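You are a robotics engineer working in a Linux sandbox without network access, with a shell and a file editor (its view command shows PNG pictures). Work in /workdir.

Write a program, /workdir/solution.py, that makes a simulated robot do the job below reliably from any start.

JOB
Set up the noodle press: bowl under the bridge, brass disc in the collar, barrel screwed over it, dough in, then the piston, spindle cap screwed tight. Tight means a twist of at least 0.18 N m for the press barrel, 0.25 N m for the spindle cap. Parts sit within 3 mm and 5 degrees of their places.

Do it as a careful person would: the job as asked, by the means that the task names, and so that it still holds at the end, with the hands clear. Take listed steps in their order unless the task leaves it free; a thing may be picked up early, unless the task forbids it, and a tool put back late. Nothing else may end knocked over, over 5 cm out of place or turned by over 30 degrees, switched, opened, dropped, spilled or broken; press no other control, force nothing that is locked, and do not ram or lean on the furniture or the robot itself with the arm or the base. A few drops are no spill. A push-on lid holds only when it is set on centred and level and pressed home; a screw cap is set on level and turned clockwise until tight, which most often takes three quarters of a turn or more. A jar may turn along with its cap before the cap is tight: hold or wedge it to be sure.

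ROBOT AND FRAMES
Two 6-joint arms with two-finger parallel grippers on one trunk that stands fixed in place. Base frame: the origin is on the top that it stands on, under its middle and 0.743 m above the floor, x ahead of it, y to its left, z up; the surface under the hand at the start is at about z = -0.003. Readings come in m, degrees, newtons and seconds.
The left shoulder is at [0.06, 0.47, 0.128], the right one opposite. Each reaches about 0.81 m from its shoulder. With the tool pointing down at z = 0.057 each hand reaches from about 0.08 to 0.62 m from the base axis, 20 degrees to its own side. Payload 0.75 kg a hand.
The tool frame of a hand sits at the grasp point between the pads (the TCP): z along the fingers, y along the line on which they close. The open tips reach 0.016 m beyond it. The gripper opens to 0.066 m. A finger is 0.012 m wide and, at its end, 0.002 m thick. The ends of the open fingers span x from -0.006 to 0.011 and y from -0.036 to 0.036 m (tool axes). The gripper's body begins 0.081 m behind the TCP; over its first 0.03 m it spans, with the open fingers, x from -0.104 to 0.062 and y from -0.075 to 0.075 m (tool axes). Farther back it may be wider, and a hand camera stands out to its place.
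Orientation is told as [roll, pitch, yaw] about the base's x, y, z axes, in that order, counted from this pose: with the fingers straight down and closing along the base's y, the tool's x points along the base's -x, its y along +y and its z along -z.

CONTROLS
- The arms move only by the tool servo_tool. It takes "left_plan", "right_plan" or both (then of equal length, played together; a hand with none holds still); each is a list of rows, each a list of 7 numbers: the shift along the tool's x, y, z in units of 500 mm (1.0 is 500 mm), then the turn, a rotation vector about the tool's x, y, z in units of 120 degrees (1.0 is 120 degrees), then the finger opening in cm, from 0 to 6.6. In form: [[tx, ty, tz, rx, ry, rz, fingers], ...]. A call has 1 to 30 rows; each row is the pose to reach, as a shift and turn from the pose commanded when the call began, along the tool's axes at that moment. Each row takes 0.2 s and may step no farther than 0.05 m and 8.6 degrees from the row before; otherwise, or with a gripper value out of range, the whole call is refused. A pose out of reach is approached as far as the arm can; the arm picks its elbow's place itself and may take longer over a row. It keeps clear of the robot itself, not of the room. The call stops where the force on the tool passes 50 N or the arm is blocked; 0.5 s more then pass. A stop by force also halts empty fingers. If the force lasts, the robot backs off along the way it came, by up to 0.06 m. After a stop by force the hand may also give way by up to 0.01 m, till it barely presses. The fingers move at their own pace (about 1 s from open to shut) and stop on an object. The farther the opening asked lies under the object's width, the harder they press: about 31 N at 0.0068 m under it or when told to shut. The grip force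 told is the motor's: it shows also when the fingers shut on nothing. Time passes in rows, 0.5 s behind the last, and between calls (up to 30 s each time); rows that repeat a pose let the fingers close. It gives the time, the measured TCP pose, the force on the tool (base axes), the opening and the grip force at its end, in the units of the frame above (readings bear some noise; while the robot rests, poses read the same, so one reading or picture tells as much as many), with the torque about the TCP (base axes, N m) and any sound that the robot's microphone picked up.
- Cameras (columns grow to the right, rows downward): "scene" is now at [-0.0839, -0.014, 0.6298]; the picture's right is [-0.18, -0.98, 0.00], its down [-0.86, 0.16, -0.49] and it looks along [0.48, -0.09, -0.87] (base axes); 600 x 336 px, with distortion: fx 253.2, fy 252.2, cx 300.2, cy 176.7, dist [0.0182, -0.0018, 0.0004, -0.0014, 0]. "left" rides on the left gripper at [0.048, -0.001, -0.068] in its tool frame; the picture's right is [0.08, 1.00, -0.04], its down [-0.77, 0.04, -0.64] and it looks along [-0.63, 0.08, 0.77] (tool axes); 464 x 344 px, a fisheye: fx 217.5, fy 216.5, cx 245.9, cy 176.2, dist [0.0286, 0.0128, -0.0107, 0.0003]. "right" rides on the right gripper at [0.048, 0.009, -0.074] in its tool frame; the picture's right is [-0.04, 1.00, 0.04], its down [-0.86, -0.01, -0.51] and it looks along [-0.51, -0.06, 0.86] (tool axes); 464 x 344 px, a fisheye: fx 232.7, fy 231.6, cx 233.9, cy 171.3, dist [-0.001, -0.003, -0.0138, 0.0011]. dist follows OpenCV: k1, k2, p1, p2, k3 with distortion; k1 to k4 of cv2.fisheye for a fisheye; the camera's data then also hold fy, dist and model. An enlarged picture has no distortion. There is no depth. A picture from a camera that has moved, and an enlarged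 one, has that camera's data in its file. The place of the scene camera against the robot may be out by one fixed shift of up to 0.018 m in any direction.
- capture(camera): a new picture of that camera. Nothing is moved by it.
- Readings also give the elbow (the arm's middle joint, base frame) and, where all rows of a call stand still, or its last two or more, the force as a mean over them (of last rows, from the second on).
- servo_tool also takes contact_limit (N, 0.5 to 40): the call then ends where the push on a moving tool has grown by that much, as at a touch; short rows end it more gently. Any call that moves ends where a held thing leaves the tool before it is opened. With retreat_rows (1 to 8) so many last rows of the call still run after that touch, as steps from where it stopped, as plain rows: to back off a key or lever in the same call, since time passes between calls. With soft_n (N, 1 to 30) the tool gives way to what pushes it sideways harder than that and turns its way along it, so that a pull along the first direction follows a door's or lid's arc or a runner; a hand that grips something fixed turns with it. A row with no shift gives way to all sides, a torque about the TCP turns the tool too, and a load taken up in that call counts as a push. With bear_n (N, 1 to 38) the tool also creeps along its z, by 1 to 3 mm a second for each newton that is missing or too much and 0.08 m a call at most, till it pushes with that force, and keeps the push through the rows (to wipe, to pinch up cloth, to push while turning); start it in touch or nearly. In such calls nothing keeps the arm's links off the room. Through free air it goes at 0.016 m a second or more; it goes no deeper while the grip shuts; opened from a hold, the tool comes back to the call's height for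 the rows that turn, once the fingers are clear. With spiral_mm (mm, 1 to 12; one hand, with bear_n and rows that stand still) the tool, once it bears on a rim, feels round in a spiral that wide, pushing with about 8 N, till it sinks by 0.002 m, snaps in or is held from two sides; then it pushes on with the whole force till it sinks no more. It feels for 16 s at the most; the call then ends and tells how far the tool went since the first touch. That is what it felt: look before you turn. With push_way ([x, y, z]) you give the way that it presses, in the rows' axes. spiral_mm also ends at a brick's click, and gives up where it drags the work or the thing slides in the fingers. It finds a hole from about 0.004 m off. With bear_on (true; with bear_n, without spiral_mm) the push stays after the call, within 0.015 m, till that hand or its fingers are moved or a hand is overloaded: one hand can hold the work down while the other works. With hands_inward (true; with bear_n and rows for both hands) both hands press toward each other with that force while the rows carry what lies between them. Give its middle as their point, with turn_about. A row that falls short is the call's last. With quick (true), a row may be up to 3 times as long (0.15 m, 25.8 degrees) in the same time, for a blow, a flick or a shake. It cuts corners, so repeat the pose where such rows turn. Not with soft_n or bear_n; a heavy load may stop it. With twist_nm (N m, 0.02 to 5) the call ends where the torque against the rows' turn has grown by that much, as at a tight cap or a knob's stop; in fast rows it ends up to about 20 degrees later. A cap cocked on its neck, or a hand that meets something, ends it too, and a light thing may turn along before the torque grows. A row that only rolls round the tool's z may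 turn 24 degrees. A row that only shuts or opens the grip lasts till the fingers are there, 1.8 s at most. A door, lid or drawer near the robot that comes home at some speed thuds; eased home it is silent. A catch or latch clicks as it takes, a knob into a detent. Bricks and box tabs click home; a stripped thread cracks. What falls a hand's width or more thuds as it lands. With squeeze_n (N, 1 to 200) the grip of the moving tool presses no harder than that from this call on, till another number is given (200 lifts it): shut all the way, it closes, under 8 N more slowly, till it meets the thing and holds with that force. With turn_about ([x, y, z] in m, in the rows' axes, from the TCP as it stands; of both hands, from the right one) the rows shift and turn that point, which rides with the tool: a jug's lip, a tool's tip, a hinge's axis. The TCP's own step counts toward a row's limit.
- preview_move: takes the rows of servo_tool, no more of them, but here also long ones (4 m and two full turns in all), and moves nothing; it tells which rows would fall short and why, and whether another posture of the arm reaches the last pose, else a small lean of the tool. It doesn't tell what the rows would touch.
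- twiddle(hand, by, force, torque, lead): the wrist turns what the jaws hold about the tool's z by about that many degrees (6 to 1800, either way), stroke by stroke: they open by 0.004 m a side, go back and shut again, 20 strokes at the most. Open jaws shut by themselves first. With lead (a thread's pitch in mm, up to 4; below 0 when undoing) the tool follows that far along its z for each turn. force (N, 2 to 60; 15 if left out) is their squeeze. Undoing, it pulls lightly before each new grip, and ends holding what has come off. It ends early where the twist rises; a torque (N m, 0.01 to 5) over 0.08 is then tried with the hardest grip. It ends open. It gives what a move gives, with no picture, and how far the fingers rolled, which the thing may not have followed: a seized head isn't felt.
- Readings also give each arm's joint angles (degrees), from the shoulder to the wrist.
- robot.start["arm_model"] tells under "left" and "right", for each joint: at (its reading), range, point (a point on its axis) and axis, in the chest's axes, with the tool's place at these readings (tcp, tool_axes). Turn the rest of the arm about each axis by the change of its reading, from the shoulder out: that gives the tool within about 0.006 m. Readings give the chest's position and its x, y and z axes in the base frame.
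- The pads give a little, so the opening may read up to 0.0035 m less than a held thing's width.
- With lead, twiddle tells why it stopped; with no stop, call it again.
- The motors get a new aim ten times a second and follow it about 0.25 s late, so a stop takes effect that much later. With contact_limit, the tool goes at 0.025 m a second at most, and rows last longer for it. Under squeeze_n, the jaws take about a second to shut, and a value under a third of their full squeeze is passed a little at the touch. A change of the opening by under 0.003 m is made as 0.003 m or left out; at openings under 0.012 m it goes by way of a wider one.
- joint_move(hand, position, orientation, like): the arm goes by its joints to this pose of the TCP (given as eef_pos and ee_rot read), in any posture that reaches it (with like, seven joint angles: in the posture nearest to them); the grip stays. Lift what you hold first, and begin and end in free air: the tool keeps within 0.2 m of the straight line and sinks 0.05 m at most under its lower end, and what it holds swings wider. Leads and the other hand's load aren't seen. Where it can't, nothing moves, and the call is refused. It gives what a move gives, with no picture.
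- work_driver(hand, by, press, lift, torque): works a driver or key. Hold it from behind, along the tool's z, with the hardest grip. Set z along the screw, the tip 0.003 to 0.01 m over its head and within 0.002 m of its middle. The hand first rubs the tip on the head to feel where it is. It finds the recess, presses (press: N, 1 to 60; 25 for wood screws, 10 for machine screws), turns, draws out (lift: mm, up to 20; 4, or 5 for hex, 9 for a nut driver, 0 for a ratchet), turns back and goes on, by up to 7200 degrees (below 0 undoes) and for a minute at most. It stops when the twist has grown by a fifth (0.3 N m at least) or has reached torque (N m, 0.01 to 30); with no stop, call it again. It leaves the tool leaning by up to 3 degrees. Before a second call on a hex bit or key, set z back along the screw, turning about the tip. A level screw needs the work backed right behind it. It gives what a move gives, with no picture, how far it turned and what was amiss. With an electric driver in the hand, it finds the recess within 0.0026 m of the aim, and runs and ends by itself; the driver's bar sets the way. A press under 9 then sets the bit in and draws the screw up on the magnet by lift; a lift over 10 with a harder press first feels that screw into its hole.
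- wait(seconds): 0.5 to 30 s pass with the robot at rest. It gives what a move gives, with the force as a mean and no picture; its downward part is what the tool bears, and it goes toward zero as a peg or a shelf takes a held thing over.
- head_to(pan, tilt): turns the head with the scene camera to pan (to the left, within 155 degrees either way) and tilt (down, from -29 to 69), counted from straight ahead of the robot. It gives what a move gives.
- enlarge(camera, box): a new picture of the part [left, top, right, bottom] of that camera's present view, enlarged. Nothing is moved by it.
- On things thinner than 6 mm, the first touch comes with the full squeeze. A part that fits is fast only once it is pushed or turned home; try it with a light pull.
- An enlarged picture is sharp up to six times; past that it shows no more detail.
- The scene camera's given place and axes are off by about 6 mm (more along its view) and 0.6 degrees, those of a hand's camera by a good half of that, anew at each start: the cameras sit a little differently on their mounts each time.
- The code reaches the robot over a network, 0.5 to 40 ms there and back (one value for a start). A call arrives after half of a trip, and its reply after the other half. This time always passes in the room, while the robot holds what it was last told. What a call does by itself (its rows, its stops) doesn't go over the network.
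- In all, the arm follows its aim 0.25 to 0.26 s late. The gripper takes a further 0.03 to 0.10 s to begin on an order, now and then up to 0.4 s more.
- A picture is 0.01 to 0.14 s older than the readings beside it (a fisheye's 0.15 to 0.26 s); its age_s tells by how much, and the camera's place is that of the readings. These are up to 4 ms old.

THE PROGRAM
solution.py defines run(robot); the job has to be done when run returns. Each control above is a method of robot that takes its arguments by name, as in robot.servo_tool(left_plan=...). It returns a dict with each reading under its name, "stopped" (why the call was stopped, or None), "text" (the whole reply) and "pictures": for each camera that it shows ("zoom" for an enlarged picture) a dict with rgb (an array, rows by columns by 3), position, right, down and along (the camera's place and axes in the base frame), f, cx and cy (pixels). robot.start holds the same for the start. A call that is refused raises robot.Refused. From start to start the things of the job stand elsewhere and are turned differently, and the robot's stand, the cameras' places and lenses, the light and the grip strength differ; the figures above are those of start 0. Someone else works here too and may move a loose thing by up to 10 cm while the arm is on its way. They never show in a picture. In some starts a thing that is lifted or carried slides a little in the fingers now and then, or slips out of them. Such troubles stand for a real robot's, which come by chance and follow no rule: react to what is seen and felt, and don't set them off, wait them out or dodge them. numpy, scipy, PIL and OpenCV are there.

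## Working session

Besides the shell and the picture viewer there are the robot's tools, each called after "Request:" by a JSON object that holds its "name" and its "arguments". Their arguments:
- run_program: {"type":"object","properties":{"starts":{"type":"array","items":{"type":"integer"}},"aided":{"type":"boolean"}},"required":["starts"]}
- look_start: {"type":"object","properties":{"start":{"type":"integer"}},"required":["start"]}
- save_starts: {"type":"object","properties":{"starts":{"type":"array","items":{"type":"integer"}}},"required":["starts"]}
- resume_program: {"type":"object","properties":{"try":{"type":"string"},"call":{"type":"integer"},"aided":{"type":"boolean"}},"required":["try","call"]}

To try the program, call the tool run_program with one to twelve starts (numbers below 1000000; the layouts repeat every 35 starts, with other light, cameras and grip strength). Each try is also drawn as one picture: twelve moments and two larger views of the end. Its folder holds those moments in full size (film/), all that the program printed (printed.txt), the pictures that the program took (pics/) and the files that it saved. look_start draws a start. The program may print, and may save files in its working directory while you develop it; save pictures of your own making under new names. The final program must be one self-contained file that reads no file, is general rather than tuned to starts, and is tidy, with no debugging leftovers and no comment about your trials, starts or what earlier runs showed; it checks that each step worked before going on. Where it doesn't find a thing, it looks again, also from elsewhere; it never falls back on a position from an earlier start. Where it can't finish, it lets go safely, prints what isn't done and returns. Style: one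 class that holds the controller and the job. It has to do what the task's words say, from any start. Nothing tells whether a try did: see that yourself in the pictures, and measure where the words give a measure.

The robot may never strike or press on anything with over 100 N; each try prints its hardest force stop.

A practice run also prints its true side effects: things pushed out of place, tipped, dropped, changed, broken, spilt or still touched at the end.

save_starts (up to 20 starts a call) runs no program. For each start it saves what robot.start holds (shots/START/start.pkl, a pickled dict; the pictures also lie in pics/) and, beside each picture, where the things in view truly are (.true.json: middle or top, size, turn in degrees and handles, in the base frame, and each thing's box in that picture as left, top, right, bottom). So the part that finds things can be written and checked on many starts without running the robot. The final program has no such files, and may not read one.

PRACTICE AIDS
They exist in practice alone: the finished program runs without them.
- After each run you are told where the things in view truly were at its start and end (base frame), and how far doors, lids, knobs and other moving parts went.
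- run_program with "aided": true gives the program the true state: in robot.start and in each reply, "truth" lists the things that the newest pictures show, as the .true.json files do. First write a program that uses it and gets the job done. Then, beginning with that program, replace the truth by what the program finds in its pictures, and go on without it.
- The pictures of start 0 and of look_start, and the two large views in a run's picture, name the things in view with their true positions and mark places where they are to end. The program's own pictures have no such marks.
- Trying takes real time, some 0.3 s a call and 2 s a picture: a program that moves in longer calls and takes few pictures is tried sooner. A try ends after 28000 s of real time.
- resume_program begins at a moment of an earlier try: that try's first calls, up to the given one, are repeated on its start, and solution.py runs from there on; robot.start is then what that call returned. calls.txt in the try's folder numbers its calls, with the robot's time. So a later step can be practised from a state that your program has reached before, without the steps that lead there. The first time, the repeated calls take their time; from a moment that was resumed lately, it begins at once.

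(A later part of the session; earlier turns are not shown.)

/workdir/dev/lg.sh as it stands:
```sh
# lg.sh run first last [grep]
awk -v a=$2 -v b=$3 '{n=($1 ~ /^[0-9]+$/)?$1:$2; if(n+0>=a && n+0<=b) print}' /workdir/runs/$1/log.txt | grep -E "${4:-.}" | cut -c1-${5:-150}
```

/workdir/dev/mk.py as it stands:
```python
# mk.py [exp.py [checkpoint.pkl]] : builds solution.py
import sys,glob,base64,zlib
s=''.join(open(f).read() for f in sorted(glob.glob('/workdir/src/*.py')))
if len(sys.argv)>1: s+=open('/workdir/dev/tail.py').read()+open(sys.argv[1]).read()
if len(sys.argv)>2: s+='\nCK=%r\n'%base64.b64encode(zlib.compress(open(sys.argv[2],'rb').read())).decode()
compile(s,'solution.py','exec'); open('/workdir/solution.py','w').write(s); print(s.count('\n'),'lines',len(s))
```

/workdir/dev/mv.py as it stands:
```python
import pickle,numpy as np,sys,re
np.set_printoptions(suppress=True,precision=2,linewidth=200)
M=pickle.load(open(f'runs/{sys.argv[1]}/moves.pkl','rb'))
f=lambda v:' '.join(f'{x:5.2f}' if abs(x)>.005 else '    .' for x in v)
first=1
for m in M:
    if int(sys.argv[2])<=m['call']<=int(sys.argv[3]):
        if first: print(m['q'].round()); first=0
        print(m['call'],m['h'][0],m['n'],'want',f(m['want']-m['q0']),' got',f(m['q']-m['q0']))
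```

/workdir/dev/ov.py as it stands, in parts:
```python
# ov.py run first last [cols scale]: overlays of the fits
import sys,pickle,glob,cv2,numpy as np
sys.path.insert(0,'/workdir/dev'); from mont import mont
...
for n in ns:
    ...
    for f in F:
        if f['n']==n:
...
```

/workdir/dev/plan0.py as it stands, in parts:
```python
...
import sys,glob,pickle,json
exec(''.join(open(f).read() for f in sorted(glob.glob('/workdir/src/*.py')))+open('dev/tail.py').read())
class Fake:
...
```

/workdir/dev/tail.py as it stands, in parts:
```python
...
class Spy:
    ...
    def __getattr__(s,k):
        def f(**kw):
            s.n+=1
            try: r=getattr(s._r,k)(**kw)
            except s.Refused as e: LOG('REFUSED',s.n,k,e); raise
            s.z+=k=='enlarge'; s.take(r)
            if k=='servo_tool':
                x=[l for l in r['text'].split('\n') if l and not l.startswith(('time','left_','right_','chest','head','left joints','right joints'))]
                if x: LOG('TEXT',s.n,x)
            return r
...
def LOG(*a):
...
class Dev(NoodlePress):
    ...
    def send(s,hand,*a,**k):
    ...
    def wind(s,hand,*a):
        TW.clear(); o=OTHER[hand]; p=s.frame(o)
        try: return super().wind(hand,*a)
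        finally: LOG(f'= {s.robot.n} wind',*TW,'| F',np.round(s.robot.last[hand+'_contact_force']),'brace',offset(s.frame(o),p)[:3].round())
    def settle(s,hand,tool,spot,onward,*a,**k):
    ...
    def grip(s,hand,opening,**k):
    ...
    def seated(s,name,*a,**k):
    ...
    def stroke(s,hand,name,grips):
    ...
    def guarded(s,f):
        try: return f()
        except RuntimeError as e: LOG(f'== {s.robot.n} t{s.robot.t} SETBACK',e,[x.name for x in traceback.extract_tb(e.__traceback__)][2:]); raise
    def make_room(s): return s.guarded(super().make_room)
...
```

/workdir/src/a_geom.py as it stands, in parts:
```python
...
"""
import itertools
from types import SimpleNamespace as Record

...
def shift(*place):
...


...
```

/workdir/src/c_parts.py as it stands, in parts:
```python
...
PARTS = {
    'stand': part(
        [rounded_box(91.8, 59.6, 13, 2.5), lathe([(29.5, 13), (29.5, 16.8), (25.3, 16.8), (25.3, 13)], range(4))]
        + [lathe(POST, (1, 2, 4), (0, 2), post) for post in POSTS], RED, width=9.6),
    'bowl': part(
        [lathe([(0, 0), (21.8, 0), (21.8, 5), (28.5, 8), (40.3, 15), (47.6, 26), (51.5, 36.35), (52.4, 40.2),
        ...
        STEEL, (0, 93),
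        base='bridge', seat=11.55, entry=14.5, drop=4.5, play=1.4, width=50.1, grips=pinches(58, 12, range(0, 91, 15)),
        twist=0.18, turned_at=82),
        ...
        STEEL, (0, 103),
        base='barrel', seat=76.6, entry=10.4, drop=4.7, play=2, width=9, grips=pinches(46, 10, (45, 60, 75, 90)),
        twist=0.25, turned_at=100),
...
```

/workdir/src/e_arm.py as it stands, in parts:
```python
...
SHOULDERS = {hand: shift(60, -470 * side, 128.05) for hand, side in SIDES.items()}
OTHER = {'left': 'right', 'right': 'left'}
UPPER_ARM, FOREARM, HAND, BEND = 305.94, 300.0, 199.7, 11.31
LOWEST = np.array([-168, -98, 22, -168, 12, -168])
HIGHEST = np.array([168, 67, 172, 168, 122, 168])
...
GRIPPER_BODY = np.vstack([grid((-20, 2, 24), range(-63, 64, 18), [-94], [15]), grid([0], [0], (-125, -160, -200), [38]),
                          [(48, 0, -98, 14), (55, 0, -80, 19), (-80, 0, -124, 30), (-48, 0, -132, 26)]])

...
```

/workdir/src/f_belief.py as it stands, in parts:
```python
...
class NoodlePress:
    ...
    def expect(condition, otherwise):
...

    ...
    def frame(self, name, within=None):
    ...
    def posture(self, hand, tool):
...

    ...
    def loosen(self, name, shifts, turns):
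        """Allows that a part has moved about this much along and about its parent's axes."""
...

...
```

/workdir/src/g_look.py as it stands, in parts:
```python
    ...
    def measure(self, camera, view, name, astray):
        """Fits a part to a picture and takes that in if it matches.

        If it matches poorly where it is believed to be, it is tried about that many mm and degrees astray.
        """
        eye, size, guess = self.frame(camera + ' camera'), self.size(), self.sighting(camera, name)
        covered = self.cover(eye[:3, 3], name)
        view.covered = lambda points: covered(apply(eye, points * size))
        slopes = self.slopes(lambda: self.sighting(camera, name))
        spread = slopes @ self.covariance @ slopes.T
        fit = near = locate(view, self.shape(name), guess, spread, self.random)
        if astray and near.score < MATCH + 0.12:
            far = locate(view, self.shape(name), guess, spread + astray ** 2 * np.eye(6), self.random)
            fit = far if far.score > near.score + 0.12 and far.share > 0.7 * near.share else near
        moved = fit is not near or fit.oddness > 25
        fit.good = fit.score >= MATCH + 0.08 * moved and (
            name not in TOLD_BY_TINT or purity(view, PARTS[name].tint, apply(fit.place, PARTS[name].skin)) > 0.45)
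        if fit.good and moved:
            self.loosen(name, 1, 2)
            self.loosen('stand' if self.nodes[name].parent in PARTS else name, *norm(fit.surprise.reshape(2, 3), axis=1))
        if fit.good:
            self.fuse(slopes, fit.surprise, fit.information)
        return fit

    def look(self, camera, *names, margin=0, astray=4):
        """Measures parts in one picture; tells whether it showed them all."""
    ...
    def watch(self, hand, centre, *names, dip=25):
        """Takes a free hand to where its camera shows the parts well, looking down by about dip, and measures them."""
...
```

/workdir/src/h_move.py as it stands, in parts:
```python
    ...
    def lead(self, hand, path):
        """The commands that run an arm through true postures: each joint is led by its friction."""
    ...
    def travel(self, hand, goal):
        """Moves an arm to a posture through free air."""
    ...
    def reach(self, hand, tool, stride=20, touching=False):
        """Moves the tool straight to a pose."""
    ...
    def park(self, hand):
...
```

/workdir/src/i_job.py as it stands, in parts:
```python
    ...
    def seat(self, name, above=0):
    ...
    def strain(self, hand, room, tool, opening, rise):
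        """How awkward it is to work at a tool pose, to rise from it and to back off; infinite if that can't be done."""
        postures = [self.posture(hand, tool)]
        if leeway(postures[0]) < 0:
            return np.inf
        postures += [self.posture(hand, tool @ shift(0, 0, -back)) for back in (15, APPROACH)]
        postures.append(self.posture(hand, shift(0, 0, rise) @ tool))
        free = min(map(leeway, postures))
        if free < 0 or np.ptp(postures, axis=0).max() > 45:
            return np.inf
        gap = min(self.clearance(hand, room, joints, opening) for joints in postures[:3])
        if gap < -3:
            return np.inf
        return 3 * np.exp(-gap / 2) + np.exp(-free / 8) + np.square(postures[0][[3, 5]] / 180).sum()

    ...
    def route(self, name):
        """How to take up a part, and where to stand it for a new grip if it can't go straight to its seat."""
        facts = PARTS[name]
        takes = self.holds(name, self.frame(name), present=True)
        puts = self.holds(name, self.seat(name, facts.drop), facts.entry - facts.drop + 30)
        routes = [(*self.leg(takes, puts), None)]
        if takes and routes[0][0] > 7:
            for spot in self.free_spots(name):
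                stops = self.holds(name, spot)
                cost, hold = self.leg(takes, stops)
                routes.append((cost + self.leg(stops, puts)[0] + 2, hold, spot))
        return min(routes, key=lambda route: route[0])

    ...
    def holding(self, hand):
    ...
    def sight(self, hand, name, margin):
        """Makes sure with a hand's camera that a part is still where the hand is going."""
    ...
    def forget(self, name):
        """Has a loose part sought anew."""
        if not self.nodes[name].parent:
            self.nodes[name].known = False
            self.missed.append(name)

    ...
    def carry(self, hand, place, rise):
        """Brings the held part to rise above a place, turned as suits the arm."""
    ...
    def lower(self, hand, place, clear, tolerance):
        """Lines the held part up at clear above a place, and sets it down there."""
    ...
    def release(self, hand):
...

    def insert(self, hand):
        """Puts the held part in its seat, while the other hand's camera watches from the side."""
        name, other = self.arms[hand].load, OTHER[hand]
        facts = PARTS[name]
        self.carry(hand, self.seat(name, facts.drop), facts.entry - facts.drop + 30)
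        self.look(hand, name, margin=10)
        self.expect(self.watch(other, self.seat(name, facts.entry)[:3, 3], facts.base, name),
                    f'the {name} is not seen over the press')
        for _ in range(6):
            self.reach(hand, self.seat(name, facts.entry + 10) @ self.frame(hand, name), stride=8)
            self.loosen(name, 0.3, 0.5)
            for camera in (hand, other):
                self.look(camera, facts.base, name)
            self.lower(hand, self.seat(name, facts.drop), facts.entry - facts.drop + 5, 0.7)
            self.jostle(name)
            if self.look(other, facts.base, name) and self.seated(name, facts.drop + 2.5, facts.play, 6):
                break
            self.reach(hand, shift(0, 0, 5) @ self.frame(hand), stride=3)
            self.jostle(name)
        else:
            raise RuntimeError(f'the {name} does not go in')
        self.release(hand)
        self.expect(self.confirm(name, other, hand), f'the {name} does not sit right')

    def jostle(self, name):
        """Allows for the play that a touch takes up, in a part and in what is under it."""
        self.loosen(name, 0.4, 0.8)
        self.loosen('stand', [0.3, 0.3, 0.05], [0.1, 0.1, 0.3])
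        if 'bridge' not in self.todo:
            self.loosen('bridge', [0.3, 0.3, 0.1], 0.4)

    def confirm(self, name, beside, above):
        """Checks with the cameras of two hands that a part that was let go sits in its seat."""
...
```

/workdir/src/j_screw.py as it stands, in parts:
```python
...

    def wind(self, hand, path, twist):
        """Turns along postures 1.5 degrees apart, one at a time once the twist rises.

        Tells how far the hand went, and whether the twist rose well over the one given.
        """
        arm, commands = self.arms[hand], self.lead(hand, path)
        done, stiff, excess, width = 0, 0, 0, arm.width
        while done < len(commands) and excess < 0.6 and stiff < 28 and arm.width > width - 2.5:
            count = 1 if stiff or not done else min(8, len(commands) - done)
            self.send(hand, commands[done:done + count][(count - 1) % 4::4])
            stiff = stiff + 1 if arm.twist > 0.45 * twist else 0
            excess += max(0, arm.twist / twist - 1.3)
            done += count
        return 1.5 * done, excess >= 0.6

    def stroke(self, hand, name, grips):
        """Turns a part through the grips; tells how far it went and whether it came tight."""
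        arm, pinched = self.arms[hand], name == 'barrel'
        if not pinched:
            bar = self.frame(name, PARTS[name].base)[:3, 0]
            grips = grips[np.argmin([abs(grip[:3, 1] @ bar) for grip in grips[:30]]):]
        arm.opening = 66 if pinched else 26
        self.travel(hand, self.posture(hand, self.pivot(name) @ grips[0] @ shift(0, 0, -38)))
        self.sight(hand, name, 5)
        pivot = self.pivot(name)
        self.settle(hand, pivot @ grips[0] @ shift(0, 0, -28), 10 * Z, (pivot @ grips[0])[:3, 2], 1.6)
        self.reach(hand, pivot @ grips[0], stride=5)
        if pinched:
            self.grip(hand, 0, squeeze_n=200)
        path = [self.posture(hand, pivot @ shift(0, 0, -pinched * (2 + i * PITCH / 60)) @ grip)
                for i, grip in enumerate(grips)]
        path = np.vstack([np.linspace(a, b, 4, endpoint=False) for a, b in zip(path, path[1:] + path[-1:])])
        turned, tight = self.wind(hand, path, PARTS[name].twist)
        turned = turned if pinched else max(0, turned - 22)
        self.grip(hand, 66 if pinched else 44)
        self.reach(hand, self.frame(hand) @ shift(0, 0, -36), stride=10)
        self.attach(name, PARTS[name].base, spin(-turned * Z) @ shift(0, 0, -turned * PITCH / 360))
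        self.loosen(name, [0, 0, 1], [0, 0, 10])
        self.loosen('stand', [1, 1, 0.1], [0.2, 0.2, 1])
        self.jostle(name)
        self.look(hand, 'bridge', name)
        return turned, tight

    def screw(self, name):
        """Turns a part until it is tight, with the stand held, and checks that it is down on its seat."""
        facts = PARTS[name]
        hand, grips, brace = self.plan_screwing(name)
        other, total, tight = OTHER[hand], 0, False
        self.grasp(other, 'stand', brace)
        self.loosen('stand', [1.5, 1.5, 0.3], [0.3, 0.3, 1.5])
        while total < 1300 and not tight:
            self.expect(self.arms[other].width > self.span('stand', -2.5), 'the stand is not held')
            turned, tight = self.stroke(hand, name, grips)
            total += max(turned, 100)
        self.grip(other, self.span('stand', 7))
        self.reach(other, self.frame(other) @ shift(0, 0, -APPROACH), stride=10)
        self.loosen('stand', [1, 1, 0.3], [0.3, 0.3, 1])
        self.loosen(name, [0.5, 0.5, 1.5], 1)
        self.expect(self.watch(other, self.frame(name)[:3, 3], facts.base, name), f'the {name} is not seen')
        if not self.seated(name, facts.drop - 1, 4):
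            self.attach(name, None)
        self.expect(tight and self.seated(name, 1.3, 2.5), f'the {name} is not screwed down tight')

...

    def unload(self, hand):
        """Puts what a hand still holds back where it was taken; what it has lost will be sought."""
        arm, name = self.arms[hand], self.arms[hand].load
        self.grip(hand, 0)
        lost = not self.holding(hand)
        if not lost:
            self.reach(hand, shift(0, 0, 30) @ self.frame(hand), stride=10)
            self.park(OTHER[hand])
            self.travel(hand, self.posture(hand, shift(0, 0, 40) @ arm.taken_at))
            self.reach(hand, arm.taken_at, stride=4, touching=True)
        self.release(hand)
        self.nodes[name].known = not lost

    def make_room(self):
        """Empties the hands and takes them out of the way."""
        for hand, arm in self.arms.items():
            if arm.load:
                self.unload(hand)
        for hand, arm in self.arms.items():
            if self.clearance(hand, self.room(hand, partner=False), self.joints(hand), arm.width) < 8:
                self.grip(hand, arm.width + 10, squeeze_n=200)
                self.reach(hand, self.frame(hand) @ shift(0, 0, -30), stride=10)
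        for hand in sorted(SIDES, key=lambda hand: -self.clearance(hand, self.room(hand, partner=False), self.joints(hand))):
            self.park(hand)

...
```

View /workdir/runs/026_start15/film.png

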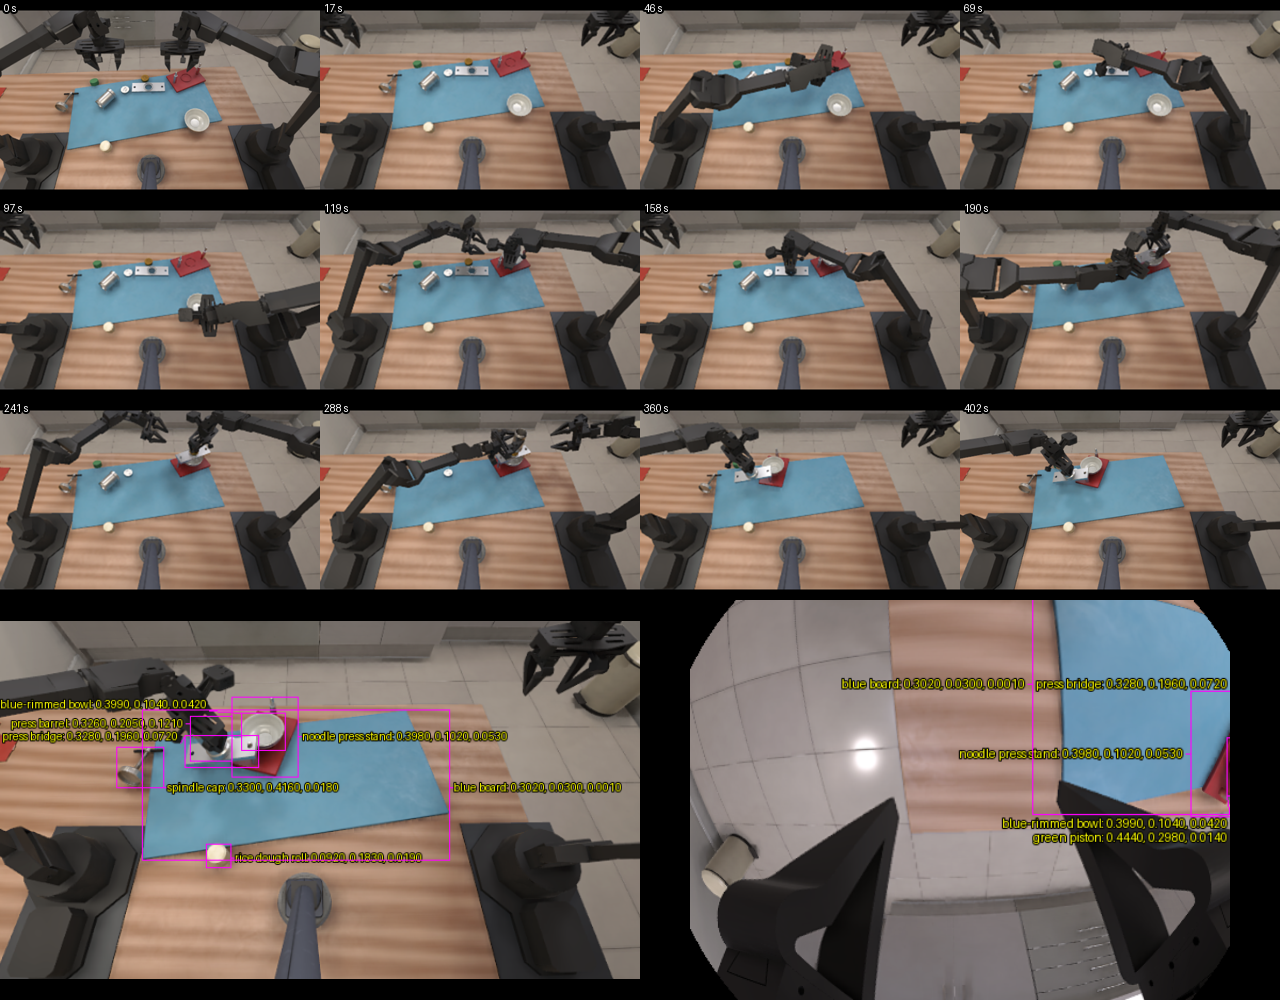

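```bash
cd /workdir && sh dev/lg.sh 026_start15 176 203 2>&1 | cut -c1-150 | head -44; python3 dev/mv.py 026_start15 193 193; echo; sh dev/lg.sh 026_start6 119 131 | cut -c1-150;  python3 dev/mv.py 026_start6 123 125
```

```text
 176 move left n6 t272.2 [1. 0. -23.] miss [0.5 -0.8 1.1 0.1 -0.2 -0.] F [1. -1. 4.] w 66.0
 177 grip left 0.0 -> 50.4 32.9
 178 move left n5 t275.5 [-0. -0. 40.] miss [-3. 2.8 -3.8 0.4 0.3 0.3] F [1. -0. -8.] w 50.4
 179 look left barrel sc 0.68 sh 0.96 odd 0 [0.4 0.3 0.2 -0. 0.1 -0.3] err [-2.1 3.7 2.5] tilt 92.5/92
 181 move left n30 t283.7 [148. -422. 116.] miss [-1.8 -4. -6.8 1.2 0. -0.3] F [-2. 4. 0.] w 50.4
 182 look left barrel sc 0.75 sh 0.96 odd 0 [-0.1 -0.1 -0.1 0.2 -0. 0.] err [-1.7 5.5 3.] tilt 0.9/1
 183 move right n13 t287.9 [106. 79. -83.] miss [1.3 -1. -4.1 -0.1 0.7 -0.] F [0. -0. 2.] w 66.0
 184 look right bridge sc 0.74 sh 0.73 odd 1 [0.4 0.7 -1.5 0.2 0.1 0.1] err [-0.2 4.3 2.2] tilt 0.1/0
 184 look right barrel sc 0.87 sh 0.94 odd 2 [-1.2 0.9 1.4 0.2 -0.2 0.2] err [-0.4 5.8 1.8] tilt 0.9/1
 185 move left n2 t289.9 [0. 3. -11.] miss [1.5 0.6 -1.1 -0.2 0.1 -0.2] F [1. -3. 1.] w 50.4
 186 look left bridge sc 0.60 sh 0.26 odd 4 [-1.2 0.6 -1.6 0. -1.1 1.1] err [-0.7 5.1 2.7] tilt 0.2/0
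 186 look left barrel sc 0.77 sh 0.96 odd 0 [0. -0. -0.2 -0. -0. 0.] err [-0.8 4.8 2.6] tilt 0.5/1
 187 look right bridge sc 0.72 sh 0.71 odd 6 [-0.5 0.3 -1.4 0.2 0. -0.1] err [-0.8 4.9 2.6] tilt 0.2/0
 187 look right barrel sc 0.87 sh 0.95 odd 3 [-0.9 -0.4 0.9 0.1 -0.5 -0.] err [-0.8 4.8 2.2] tilt 0.7/1
 188 move left n7 t293.7 [-1. 0. -5.] miss [4.2 1.1 -0.4 0.1 0. 0.6] F [0. -1. 1.] w 50.4
 189 move left n7 t295.8 [-4. -1. 0.] miss [3.3 2.9 -5.7 -0.3 0.9 0.1] F [3. -4. 1.] w 50.4
 190 move left n7 t298.0 [-2. -2. 3.] miss [-5.8 -3.4 0.9 0.5 -0.8 -0.1] F [2. -4. -1.] w 50.4
 191 move left n7 t300.1 [3. 1. 1.] miss [1. 0.8 -2.5 0.2 0.1 0.2] F [0. -0. -0.] w 50.4
 192 move left n7 t302.3 [0. 0. 2.] miss [-0.5 -0.3 1.6 -0.1 0.2 -0.4] F [-3. 7. 0.] w 50.4
 192 settled in 5 [-0.9 -0.3 0.4 0. 0.1 -0.3]
 193 move left n7 t304.4 [1. 0. -17.] miss [-1. -0.2 4.4 -0.2 -0.2 -0.2] F [0. 1. 0.] w 50.4
 194 look right bridge sc 0.77 sh 0.53 odd 3 [-0.2 -0.2 -1.8 -0.1 -0.1 0.] err [-0.3 5. 2.9] tilt 0.3/0
 194 look right barrel sc 0.80 sh 0.96 odd 2 [0.4 1.2 -0.9 -0. 0.1 -0.1] err [-0.7 4.6 2.3] tilt 0.7/0
= 194 seated barrel False [0.7 0. 7.4] 0.5
 195 move left n2 t306.3 [-0. -0. 5.] miss [0.5 0.2 -3. 0.2 -0.2 0.1] F [7. -14. -8.] w 50.4
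 196 move left n2 t307.4 [-1. -0. 15.] miss [-0. -0.7 -20. 1.5 0.9 0.1] F [4. -7. -12.] w 50.3
 197 look left bridge BAD 0.00 sh 0.00 odd 0 [0. 0. 0. 0. 0. 0.] err [-0.5 5.1 2.9] tilt 0.3/0
 197 look left barrel sc 0.72 sh 0.96 odd 3 [0.2 -0.8 0.9 1.7 0. -0.2] err [-1. 4.5 2.6] tilt 0.2/0
 198 look right bridge sc 0.77 sh 0.52 odd 1 [0. 0.4 -1.1 0.2 -0.1 -0.] err [-0.5 4.9 2.8] tilt 0.3/0
 198 look right barrel sc 0.80 sh 0.96 odd 2 [-0.3 0.8 -1.1 -0.3 -0. -0.3] err [-1.2 4.3 2.5] tilt 0.1/0
 199 move left n8 t311.5 [0. 0. 15.] miss [0.7 -0.9 -14.3 0.4 0.6 -0.1] F [8. -21. -10.] w 50.3
 200 move left n8 t313.9 [-1. 1. 14.] miss [-2.6 -3. -11.1 0.7 0.3 -0.2] F [10. -25. -14.] w 50.3
 201 move left n7 t316.0 [2. 2. 7.] miss [1.5 1. -9.9 0.7 0.8 0.1] F [12. -29. -17.] w 50.2
TEXT 202 ['stops so far: 1', 'stopped in row 4 (left hand): the arm was blocked; the commanded pose is now the measured one']
 202 move left n7 t317.2 [-0. 0. 9.] miss [-0.8 -1.5 -7.9 1.4 0. 0.3] F [0. 1. -3.] w 50.2
== 202 t317.2 SETBACK stopped in row 4 (left hand): the arm was blocked; the commanded pose is now the measured one ['insert', 'lower', 'settle', 'set
TEXT 203 ['stops so far: 1']
 203 grip left 0.0 -> 50.2 32.6
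[ 57.  59.  46. 147.  19.  32.]
193 l 7 want  0.02  1.48  0.54  4.80  1.52 -5.05  got  0.05  1.11  0.62  4.42  1.61 -4.75

 119 move left n7 t162.4 [-2. -9. -6.] miss [1.3 -0.2 1. -0.2 0.1 0.2] F [-3. 5. 2.] w 65.7
 120 move left n7 t164.6 [-1. 0. -1.] miss [0.5 -0.1 0.2 0.1 0.3 0.3] F [-8. 12. 1.] w 65.7
 120 settled in 2 [0.6 -0.1 0.1 0.1 0.2 0.3]
 121 move left n6 t166.5 [3. -15. -16.] miss [-0.4 -0.4 -0.3 0.3 -0.2 -0.1] F [-7. 13. 1.] w 65.7
 122 grip left 0.0 -> 56.9 32.8
 123 move left n5 t170.0 [-1. 0. 40.] miss [-1.3 1.7 -11.9 0.9 0.3 -0.1] F [-1. 3. -2.] w 56.9
 124 look left bridge sc 0.75 sh 0.96 odd 0 [0.4 -0.1 1.2 0.3 0.2 -0.] err [0.1 2.8 -1.6] tilt 0.3/1
TEXT 125 ['stops so far: 1, the hardest at 50 N', 'stopped in row 3 (left hand): the force on the tool passed its limit at 50 N (the readings are from
 125 move left n23 t171.9 [-157. 367. 89.] miss [155.7 -345.7 -116.9 6.2 0.9 102.] F [-7. 11. 1.] w 57.0
== 125 t171.9 SETBACK stopped in row 3 (left hand): the force on the tool passed its limit at 50 N (the readings are from after the stop); the command
TEXT 126 ['stops so far: 1, the hardest at 50 N']
 126 grip left 0.0 -> 56.9 32.7
TEXT 127 ['stops so far: 1, the hardest at 50 N']
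 127 move left n4 t174.6 [-1. 0. 30.] miss [-3.7 -0.9 -13.5 0.7 0.1 -0.3] F [-7. 11. -0.] w 56.9
TEXT 128 ['stops so far: 1, the hardest at 50 N']
 128 move left n2 t175.7 [7. -21. 22.] miss [-2.9 -4.8 21. -1.6 -0.9 -0.4] F [-10. 14. 4.] w 56.9
TEXT 129 ['stops so far: 1, the hardest at 50 N']
 129 move left n16 t179.8 [4. 5. -61.] miss [0.7 -1.3 -0.5 -0.8 0.3 0.2] F [-7. 11. 12.] w 56.9
TEXT 130 ['stops so far: 1, the hardest at 50 N']
 130 grip left 64.6 -> 64.9 0.0
TEXT 131 ['stops so far: 1, the hardest at 50 N']
 131 move left n5 t182.9 [-7. 31. 31.] miss [-0.4 4.4 -28.3 1.7 1.3 0.2] F [9. -15. -3.] w 64.9
[ 58.  68.  22.  18.  48. 152.]
123 l 5 want -0.01 -0.67 -6.30 -1.87  6.70  2.70  got  0.04 -0.89 -4.05 -1.73  5.65  2.10
125 l 23 want -18.76 -48.32 69.94 10.70 56.27 -121.90  got -1.39 -1.43  5.59  2.05  2.63 -6.82
```

```bash
cd /workdir && sh dev/lg.sh 026_start6 538 572 look | cut -c1-150; python3 dev/ov.py 026_start6 540,542,566,569, 0 5 0.55 >/dev/null 2>&1
```

```text
 540 look left bridge sc 0.93 sh 0.32 odd 0 [-0.5 -0.5 -0.1 -0.2 -0.7 0.5] err [-2.5 4.3 -0.7] tilt 0.7/1
 540 look left cap sc 0.67 sh 0.99 odd 8 [-0.3 0.5 -1.2 0.2 17.8 -23.8] err [-1.7 4.2 -0.1] tilt 0.8/1
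 543 look left cap sc 0.62 sh 1.00 odd 1 [-1.1 0. 0.2 -0.1 -0.1 -0.7] err [-1.8 4.2 -0.2] tilt 1.0/1
 566 look left bridge sc 0.94 sh 0.14 odd 8 [-0.5 -0. 1. -0. -16. 21.6] err [-1.2 4.2 -0.5] tilt 0.4/1
 566 look left cap sc 0.46 sh 1.00 odd 17 [-0.4 -2.5 6.7 0.9 -5.2 5.3] err [-3.7 4.2 -3.9] tilt 1.8/1
 569 look left cap BAD 0.40 sh 1.00 odd 4 [-0.1 0.8 3.9 -0.5 -0.3 -0.] err [-3.7 4.2 -3.9] tilt 1.8/1
```

View /workdir/view/a.png

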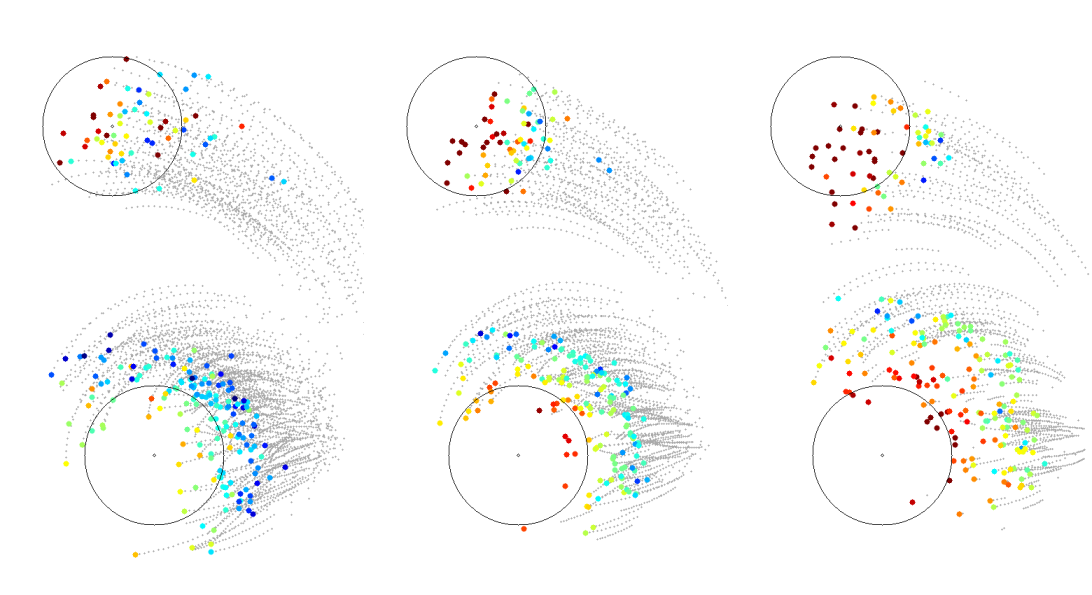

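```bash
cd /workdir && cat dev/ov.py; python3 dev/ov.py 026_start6 540,543,566,569, 0 5 0.55 2>&1 | tail -3; ls runs/026_start6/pics | wc -l; ls runs/026_start6/pics | tail -3
```

```text
# ov.py run first last [cols scale]: overlays of the fits
import sys,pickle,glob,cv2,numpy as np
sys.path.insert(0,'/workdir/dev'); from mont import mont
run=sorted(glob.glob('/workdir/runs/'+sys.argv[1]+'*'))[0]; F=pickle.load(open(run+'/fits.pkl','rb'))
ns=sorted({f['n'] for f in F}); ns=[n for n in ns if int(sys.argv[2])<=n<=int(sys.argv[3])] if ',' not in sys.argv[2] else [int(x) for x in sys.argv[2].split(',') if x]
cols=int(sys.argv[4]) if len(sys.argv)>4 else 4; k=float(sys.argv[5]) if len(sys.argv)>5 else .85
ims=[];lab=[]; ZF=sorted(glob.glob(run+'/pics/*_zoom.png'),key=lambda f:int(f.split('/')[-1].split('_')[0]))
for n in ns:
    im=cv2.resize(cv2.imread(ZF[[f['z'] for f in F if f['n']==n][0]]),None,fx=k,fy=k,interpolation=cv2.INTER_AREA if k<1 else cv2.INTER_CUBIC); l=str(n)
    for f in F:
        if f['n']==n:
            for u in f['px']: cv2.circle(im,tuple((((u+.5)*k-.5)*16).astype(int)),10,(0,255,0) if f['fit'].get('good') else (255,0,255),-1,cv2.LINE_AA,4)
            l+=f" {f['name']} {f['fit']['score']:.2f}"; c=f['camera']
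    ims.append(im); lab.append(l+' '+c)
mont(ims,'/workdir/view/a.png',cols,1,lab)
572
775_zoom.png
781_zoom.json
781_zoom.png
```

View /workdir/view/a.png

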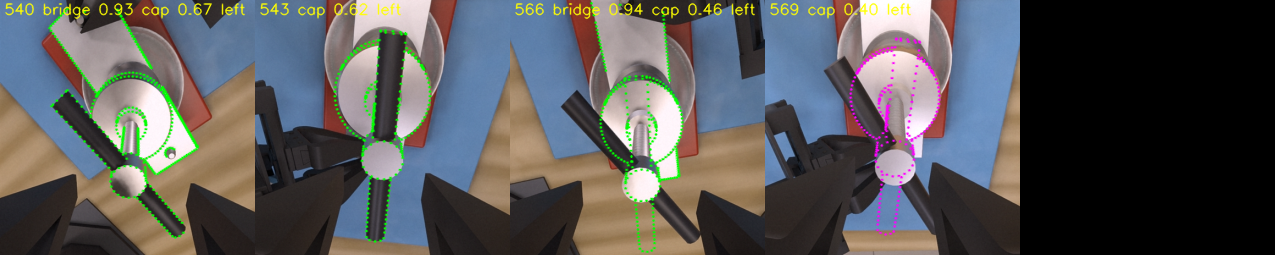

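```bash
cd /workdir && python3 dev/mv.py 026_start15 195 206 | cut -c1-120; python3 - <<'E'
import pickle,numpy as np
from types import SimpleNamespace
F=pickle.load(open('runs/026_start15/fits.pkl','rb'))
for f in F:
    if 184<=f['n']<=199 and f['truth'] and f['camera']=='right': t=f['truth']; print(f['n'],f['name'],t['centre'],t['yaw'],t['tilt'],t['foot_top_z'])
E
python3 dev/ov.py 026_start15 187,194,198, 0 3 0.8
```

```text
[ 57.  59.  46. 147.  19.  33.]
195 l 2 want     . -0.42 -0.14 -1.00 -0.46  1.05  got -0.01 -0.20 -0.05 -0.33 -0.34  0.12
196 l 2 want  0.01 -1.42 -0.49 -4.65 -1.81  5.20  got  0.07 -0.13 -0.29 -4.83 -2.06  5.36
199 l 8 want  0.01 -1.34 -0.30 -3.49 -1.38  3.57  got -0.04  0.02 -0.61 -2.92 -0.94  3.20
200 l 8 want  0.05 -1.36  0.30 -0.57 -0.44  0.36  got  0.35 -0.28 -0.16 -0.65 -0.61  0.32
201 l 7 want -0.18 -0.64  0.28  0.05  0.10  0.03  got -0.34 -0.11  0.51 -0.78  0.01  1.17
202 l 7 want  0.02 -0.58 -0.03  0.52  0.10 -0.67  got  0.28 -0.05 -0.41 -0.92 -1.14  0.19
204 l 4 want -0.01 -2.06 -1.79 -14.23 -2.39 14.54  got -0.02 -0.04 -1.51 -13.84 -2.57 14.43
205 r 13 want 17.75 -24.19 -11.54 -66.84 15.09 28.72  got 17.52 -24.40 -11.37 -66.85 15.13 28.36
206 l 31 want -12.96 -54.02 70.90 -121.34 47.81 -52.46  got -0.29 -1.53  2.87 -3.74  3.26 -3.90
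184 bridge [0.448, -0.209, 0.084] 113.0 0 [0.075, 0.093]
184 barrel [0.448, -0.213, 0.168] 22.0 1 [0.123, 0.213]
187 bridge [0.448, -0.209, 0.084] 113.0 0 [0.075, 0.093]
187 barrel [0.449, -0.209, 0.156] 22.0 1 [0.111, 0.201]
194 bridge [0.447, -0.209, 0.084] 112.0 0 [0.075, 0.093]
194 barrel [0.447, -0.209, 0.139] 22.0 0 [0.094, 0.183]
198 bridge [0.447, -0.209, 0.084] 113.0 0 [0.075, 0.093]
198 barrel [0.447, -0.209, 0.136] 23.0 0 [0.091, 0.18]
```

View /workdir/view/a.png

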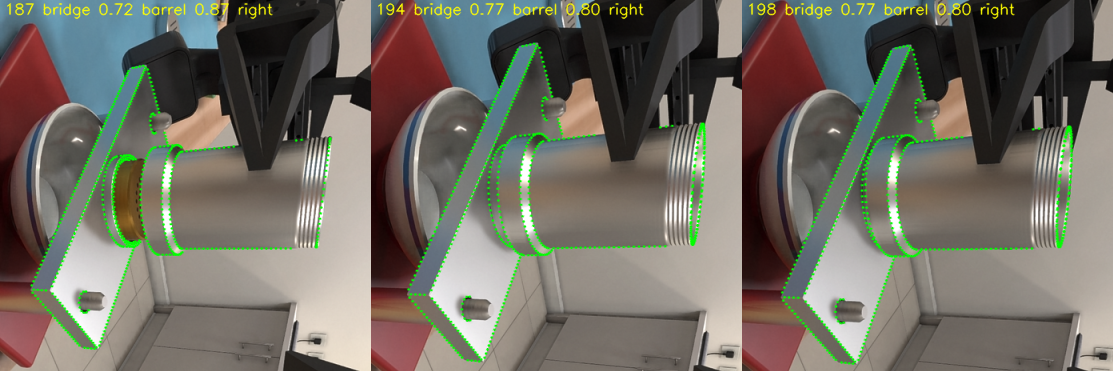

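```bash
cd /workdir && python3 - <<'E'
import sys; sys.path.insert(0,'/workdir/dev'); from ed import *
cut('j','    def wind(self','    def stroke(self','''    def wind(self, hand, path, twist):
        """Turns along postures 1.5 degrees apart, four at a time, and one at a time once the twist rises.

        Tells how far the hand went, and whether the twist rose well over the one given.
        """
        arm, commands = self.arms[hand], self.lead(hand, path)
        done, felt, width = 0, np.zeros(3), arm.width
        while True:
            self.send(hand, commands[done:done + 1])
            felt = np.r_[felt, arm.twist / twist]
            tight = norm((felt - 1.15).clip(0)) > 1
            if tight or done + 4 >= len(commands) or (felt > 0.8).sum() > 25 or arm.width < width - 2.5:
                return 1.5 * done, tight
            done += 1 if max(felt[-1], felt[-3:].mean()) > 0.65 else 4

''')
sub('j',"""        if not pinched:
            bar = self.frame(name, PARTS[name].base)[:3, 0]
            grips = grips[np.argmin([abs(grip[:3, 1] @ bar) for grip in grips[:30]]):]
        arm.opening = 66 if pinched else 26
        self.travel(hand, self.posture(hand, self.pivot(name) @ grips[0] @ shift(0, 0, -38)))
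        self.sight(hand, name, 5)
        pivot = self.pivot(name)
""","""
        def first():
            bar = self.frame(name, PARTS[name].base)[:3, 0]
            return 0 if pinched else np.argmin([abs(grip[:3, 1] @ bar) for grip in grips[:30]])
        arm.opening = 66 if pinched else 26
        self.travel(hand, self.posture(hand, self.pivot(name) @ grips[first()] @ shift(0, 0, -38)))
        self.sight(hand, name, 5)
        pivot, grips = self.pivot(name), grips[first():]
""")
sub('j',"max(0, turned - 22)","max(0, turned - 45)")
sub('j',"self.loosen(name, [0, 0, 1], [0, 0, 10])","self.loosen(name, [0, 0, 1], [0, 0, 15])")
sub('j',"        if not self.seated(name, facts.drop - 1, 4):","        if not tight and not self.seated(name, facts.drop - 1, 4):")
sub('g',"""            self.loosen(name, 1, 2)
            self.loosen('stand' if self.nodes[name].parent in PARTS else name, *norm(fit.surprise.reshape(2, 3), axis=1))
""","""            distance, rotation = norm(fit.surprise.reshape(2, 3), axis=1)
            self.loosen(name, 1, 2 if name == 'bridge' else rotation)
            self.loosen('stand' if self.nodes[name].parent in PARTS else name, distance, rotation if name == 'bridge' else 0)
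""")
sub('i',"""        \"\"\"Has a loose part sought anew.\"\"\"
        if not self.nodes[name].parent:
""","""        \"\"\"Has a loose part sought anew, and a part of the press within wider bounds.\"\"\"
        self.loosen(name, 2, [2, 2, 45 if name == 'cap' else 2])
        if not self.nodes[name].parent:
""")
cut('i','    def insert(self','    def jostle(self','''    def enter(self, hand):
        """Lowers the held part into its seat, and pushes on a little if it stops short; tells whether it is in.

        If not, it is lifted clear again, in stages, since a thread that has caught would take the press along.
        """
        name, other = self.arms[hand].load, OTHER[hand]
        facts = PARTS[name]
        self.reach(hand, self.seat(name, facts.entry + 10) @ self.frame(hand, name), stride=8)
        self.loosen(name, 0.3, 0.5)
        for camera in (hand, other):
            self.look(camera, facts.base, name)
        self.lower(hand, self.seat(name, facts.drop), facts.entry - facts.drop + 5, 0.7)
        touch = self.frame(hand)
        for rise in (0, -3, 6, 14):
            if rise:
                self.reach(hand, shift(0, 0, rise) @ touch, stride=3, touching=rise < 0)
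            self.jostle(name)
            if self.look(other, facts.base, name) and self.seated(name, facts.drop + 2.5, facts.play, 6):
                if rise > 0:
                    self.reach(hand, touch, stride=3, touching=True)
                return True
        return False

    def insert(self, hand):
        """Puts the held part in its seat, while the other hand's camera watches from the side."""
        name, other = self.arms[hand].load, OTHER[hand]
        facts = PARTS[name]
        self.carry(hand, self.seat(name, facts.drop), facts.entry - facts.drop + 30)
        self.look(hand, name, margin=10)
        self.expect(self.watch(other, self.seat(name, facts.entry)[:3, 3], facts.base, name),
                    f'the {name} is not seen over the press')
        self.expect(any(self.enter(hand) for _ in range(6)), f'the {name} does not go in')
        self.release(hand)
        self.expect(self.confirm(name, other, hand), f'the {name} does not sit right')

''')
cut('j','    def unload(self','    def make_room(self','''    def unload(self, hand):
        """Puts what a hand holds back where it was taken, unless it is in its seat; what the hand has lost will be sought."""
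        arm, name = self.arms[hand], self.arms[hand].load
        self.grip(hand, 0)
        carried = self.holding(hand) and not self.seated(name, PARTS[name].drop + 4, 4, 8)
        if carried:
            self.reach(hand, shift(0, 0, 30) @ self.frame(hand), stride=10)
            self.park(OTHER[hand])
            self.travel(hand, self.posture(hand, shift(0, 0, 40) @ arm.taken_at))
            with contextlib.suppress(RuntimeError):
                self.reach(hand, arm.taken_at, stride=4, touching=True)
        self.nodes[name].known = carried
        self.release(hand)

''')
sub('a',"import itertools\n","import contextlib\nimport itertools\n")
sub('c',"drop=4.5, play=1.4","drop=4.5, play=2.5"); sub('c',"drop=4.7, play=2,","drop=4.7, play=3,")
sub('e',"LOWEST = np.array([-168, -98, 22,","LOWEST = np.array([-168, -98, 35,")
sub('e',"(55, 0, -80, 19),","(55, -8, -79, 23), (55, 10, -79, 23),\n                          ")
sub('i',"""        return 3 * np.exp(-gap / 2) + np.exp(-free / 8) + np.square(postures[0][[3, 5]] / 180).sum()""",
"""        stretch = norm((tool - SHOULDERS[hand])[:2, 3]) / 680
        return 3 * np.exp(-gap / 2) + np.exp(-free / 8) + np.square(postures[0][[3, 5]] / 180).sum() + stretch ** 8""")
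sub('i',"routes[0][0] > 7","routes[0][0] > 5.5")
sub('dev/tail.py',"LOG(f'= {s.robot.n} wind',*TW,","LOG(f'= {s.robot.n} wind n{len(TW)} med{np.median(TW or [0]):.0f} max{max(TW or [0])}',*TW[-14 if max(TW or [0])>14 else -1:],")
sub('dev/tail.py',"'left joints','right joints'))]","'left joints','right joints','stops so far'))]")
sub('dev/tail.py',"SETBACK',e,[x.name for x in traceback.extract_tb(e.__traceback__)][2:])","SETBACK',str(e)[:90].split(';')[0],*dict.fromkeys([x.name for x in traceback.extract_tb(e.__traceback__)][2:]))")
E
(python3 dev/plan0.py 0 > /tmp/p0.txt 2>&1 & python3 dev/plan0.py 1 > /tmp/p1.txt 2>&1; wait); cat /tmp/p0.txt /tmp/p1.txt | sort -n | grep -E "inf|NONE|\*| [4-9]\.[0-9]|Err"
```

```text
1 bow 0.3r18 bri 2.1r15 dis 1.1l0 bar 5.8l90(l56,0,60) dou 3.1l15 pis 1.0l0 cap 4.8l60(l57,0,60) 13s
2 bow 0.3r18 bri 4.4r0 dis 3.5l30 bar 4.6r75(r56,0,60) dou 4.7r30 pis 2.6r30 cap 3.5l60(r56,10,60) 8s
3 bow 0.2r18 bri 1.8r0 dis 1.1l0 bar 6.1r75(l56,0,60) dou 2.1l15 pis 1.3l15 cap 3.4l60(r56,10,45) 16s
6 bow 0.3l18 bri 4.9r0* dis 2.5l30 bar 1.8l45(l56,0,75) dou 1.3l0 pis 0.8l0 cap 2.9l60(l56,0,-45) 8s
7 bow 0.2r18 bri 2.0r0 dis 3.0l30 bar 2.2l45(r56,0,60) dou 5.0l30 pis 2.6r30 cap 3.5r60(r57,0,60) 9s
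13 bow 0.3r18 bri 2.2r0 dis 1.6r0 bar 1.9l45(l56,0,60) dou 4.3l135 pis 1.4l15 cap 4.6l75(l56,10,60) 10s
15 bow 0.2r18 bri 2.1r15 dis 2.5r30 bar 5.1l45*(r56,0,-60) dou 3.8r30 pis 3.1l0* cap 7.0l60*(r56,10,-45) 15s
20 bow 0.3r18 bri 1.1r0 dis 0.9l0 bar 4.1l75(l56,0,60) dou 2.3l15 pis 1.5l15 cap 4.4r60(r56,10,45) 13s
31 bow 0.3r18 bri 2.7r15 dis 1.3l0 bar 2.5l45(l56,0,60) dou 5.3r135 pis 1.0l0 cap 2.9l60(l56,0,60) 9s
33 bow 0.2r18 bri 1.1r0 dis 0.9r0 bar 2.3l45(r56,0,60) dou 2.7l15 pis 1.6l15 cap 4.0l60(r56,10,30) 10s
39 bow 0.3r18 bri 3.1r15 dis 4.3r30 bar 3.1l45(l56,0,60) dou 4.4r30 pis 1.0l0 cap 4.5l75(l57,0,30) 10s
```

```bash
cd /workdir && python3 dev/mk.py dev/full.py; cat > dev/sm.sh <<'E'
# sm.sh RUN : short story of a try
for r in runs/$1*; do echo "## $r"; grep -E "SETBACK|REFUSED|False|wind|None\)|heard|Error|end \[" $r/log.txt | grep -v "stroke [0-9.]* False\|= route\|screwing" | sed 's/stopped in row//; s/; the commanded.*//' | cut -c1-${2:-150} | awk '/ wind / && !/max([2-9][0-9]|1[5-9]|[0-9][0-9][0-9])/ {next} {print}' | head -${3:-22}; done
E
```

```text
1506 lines 81732
```

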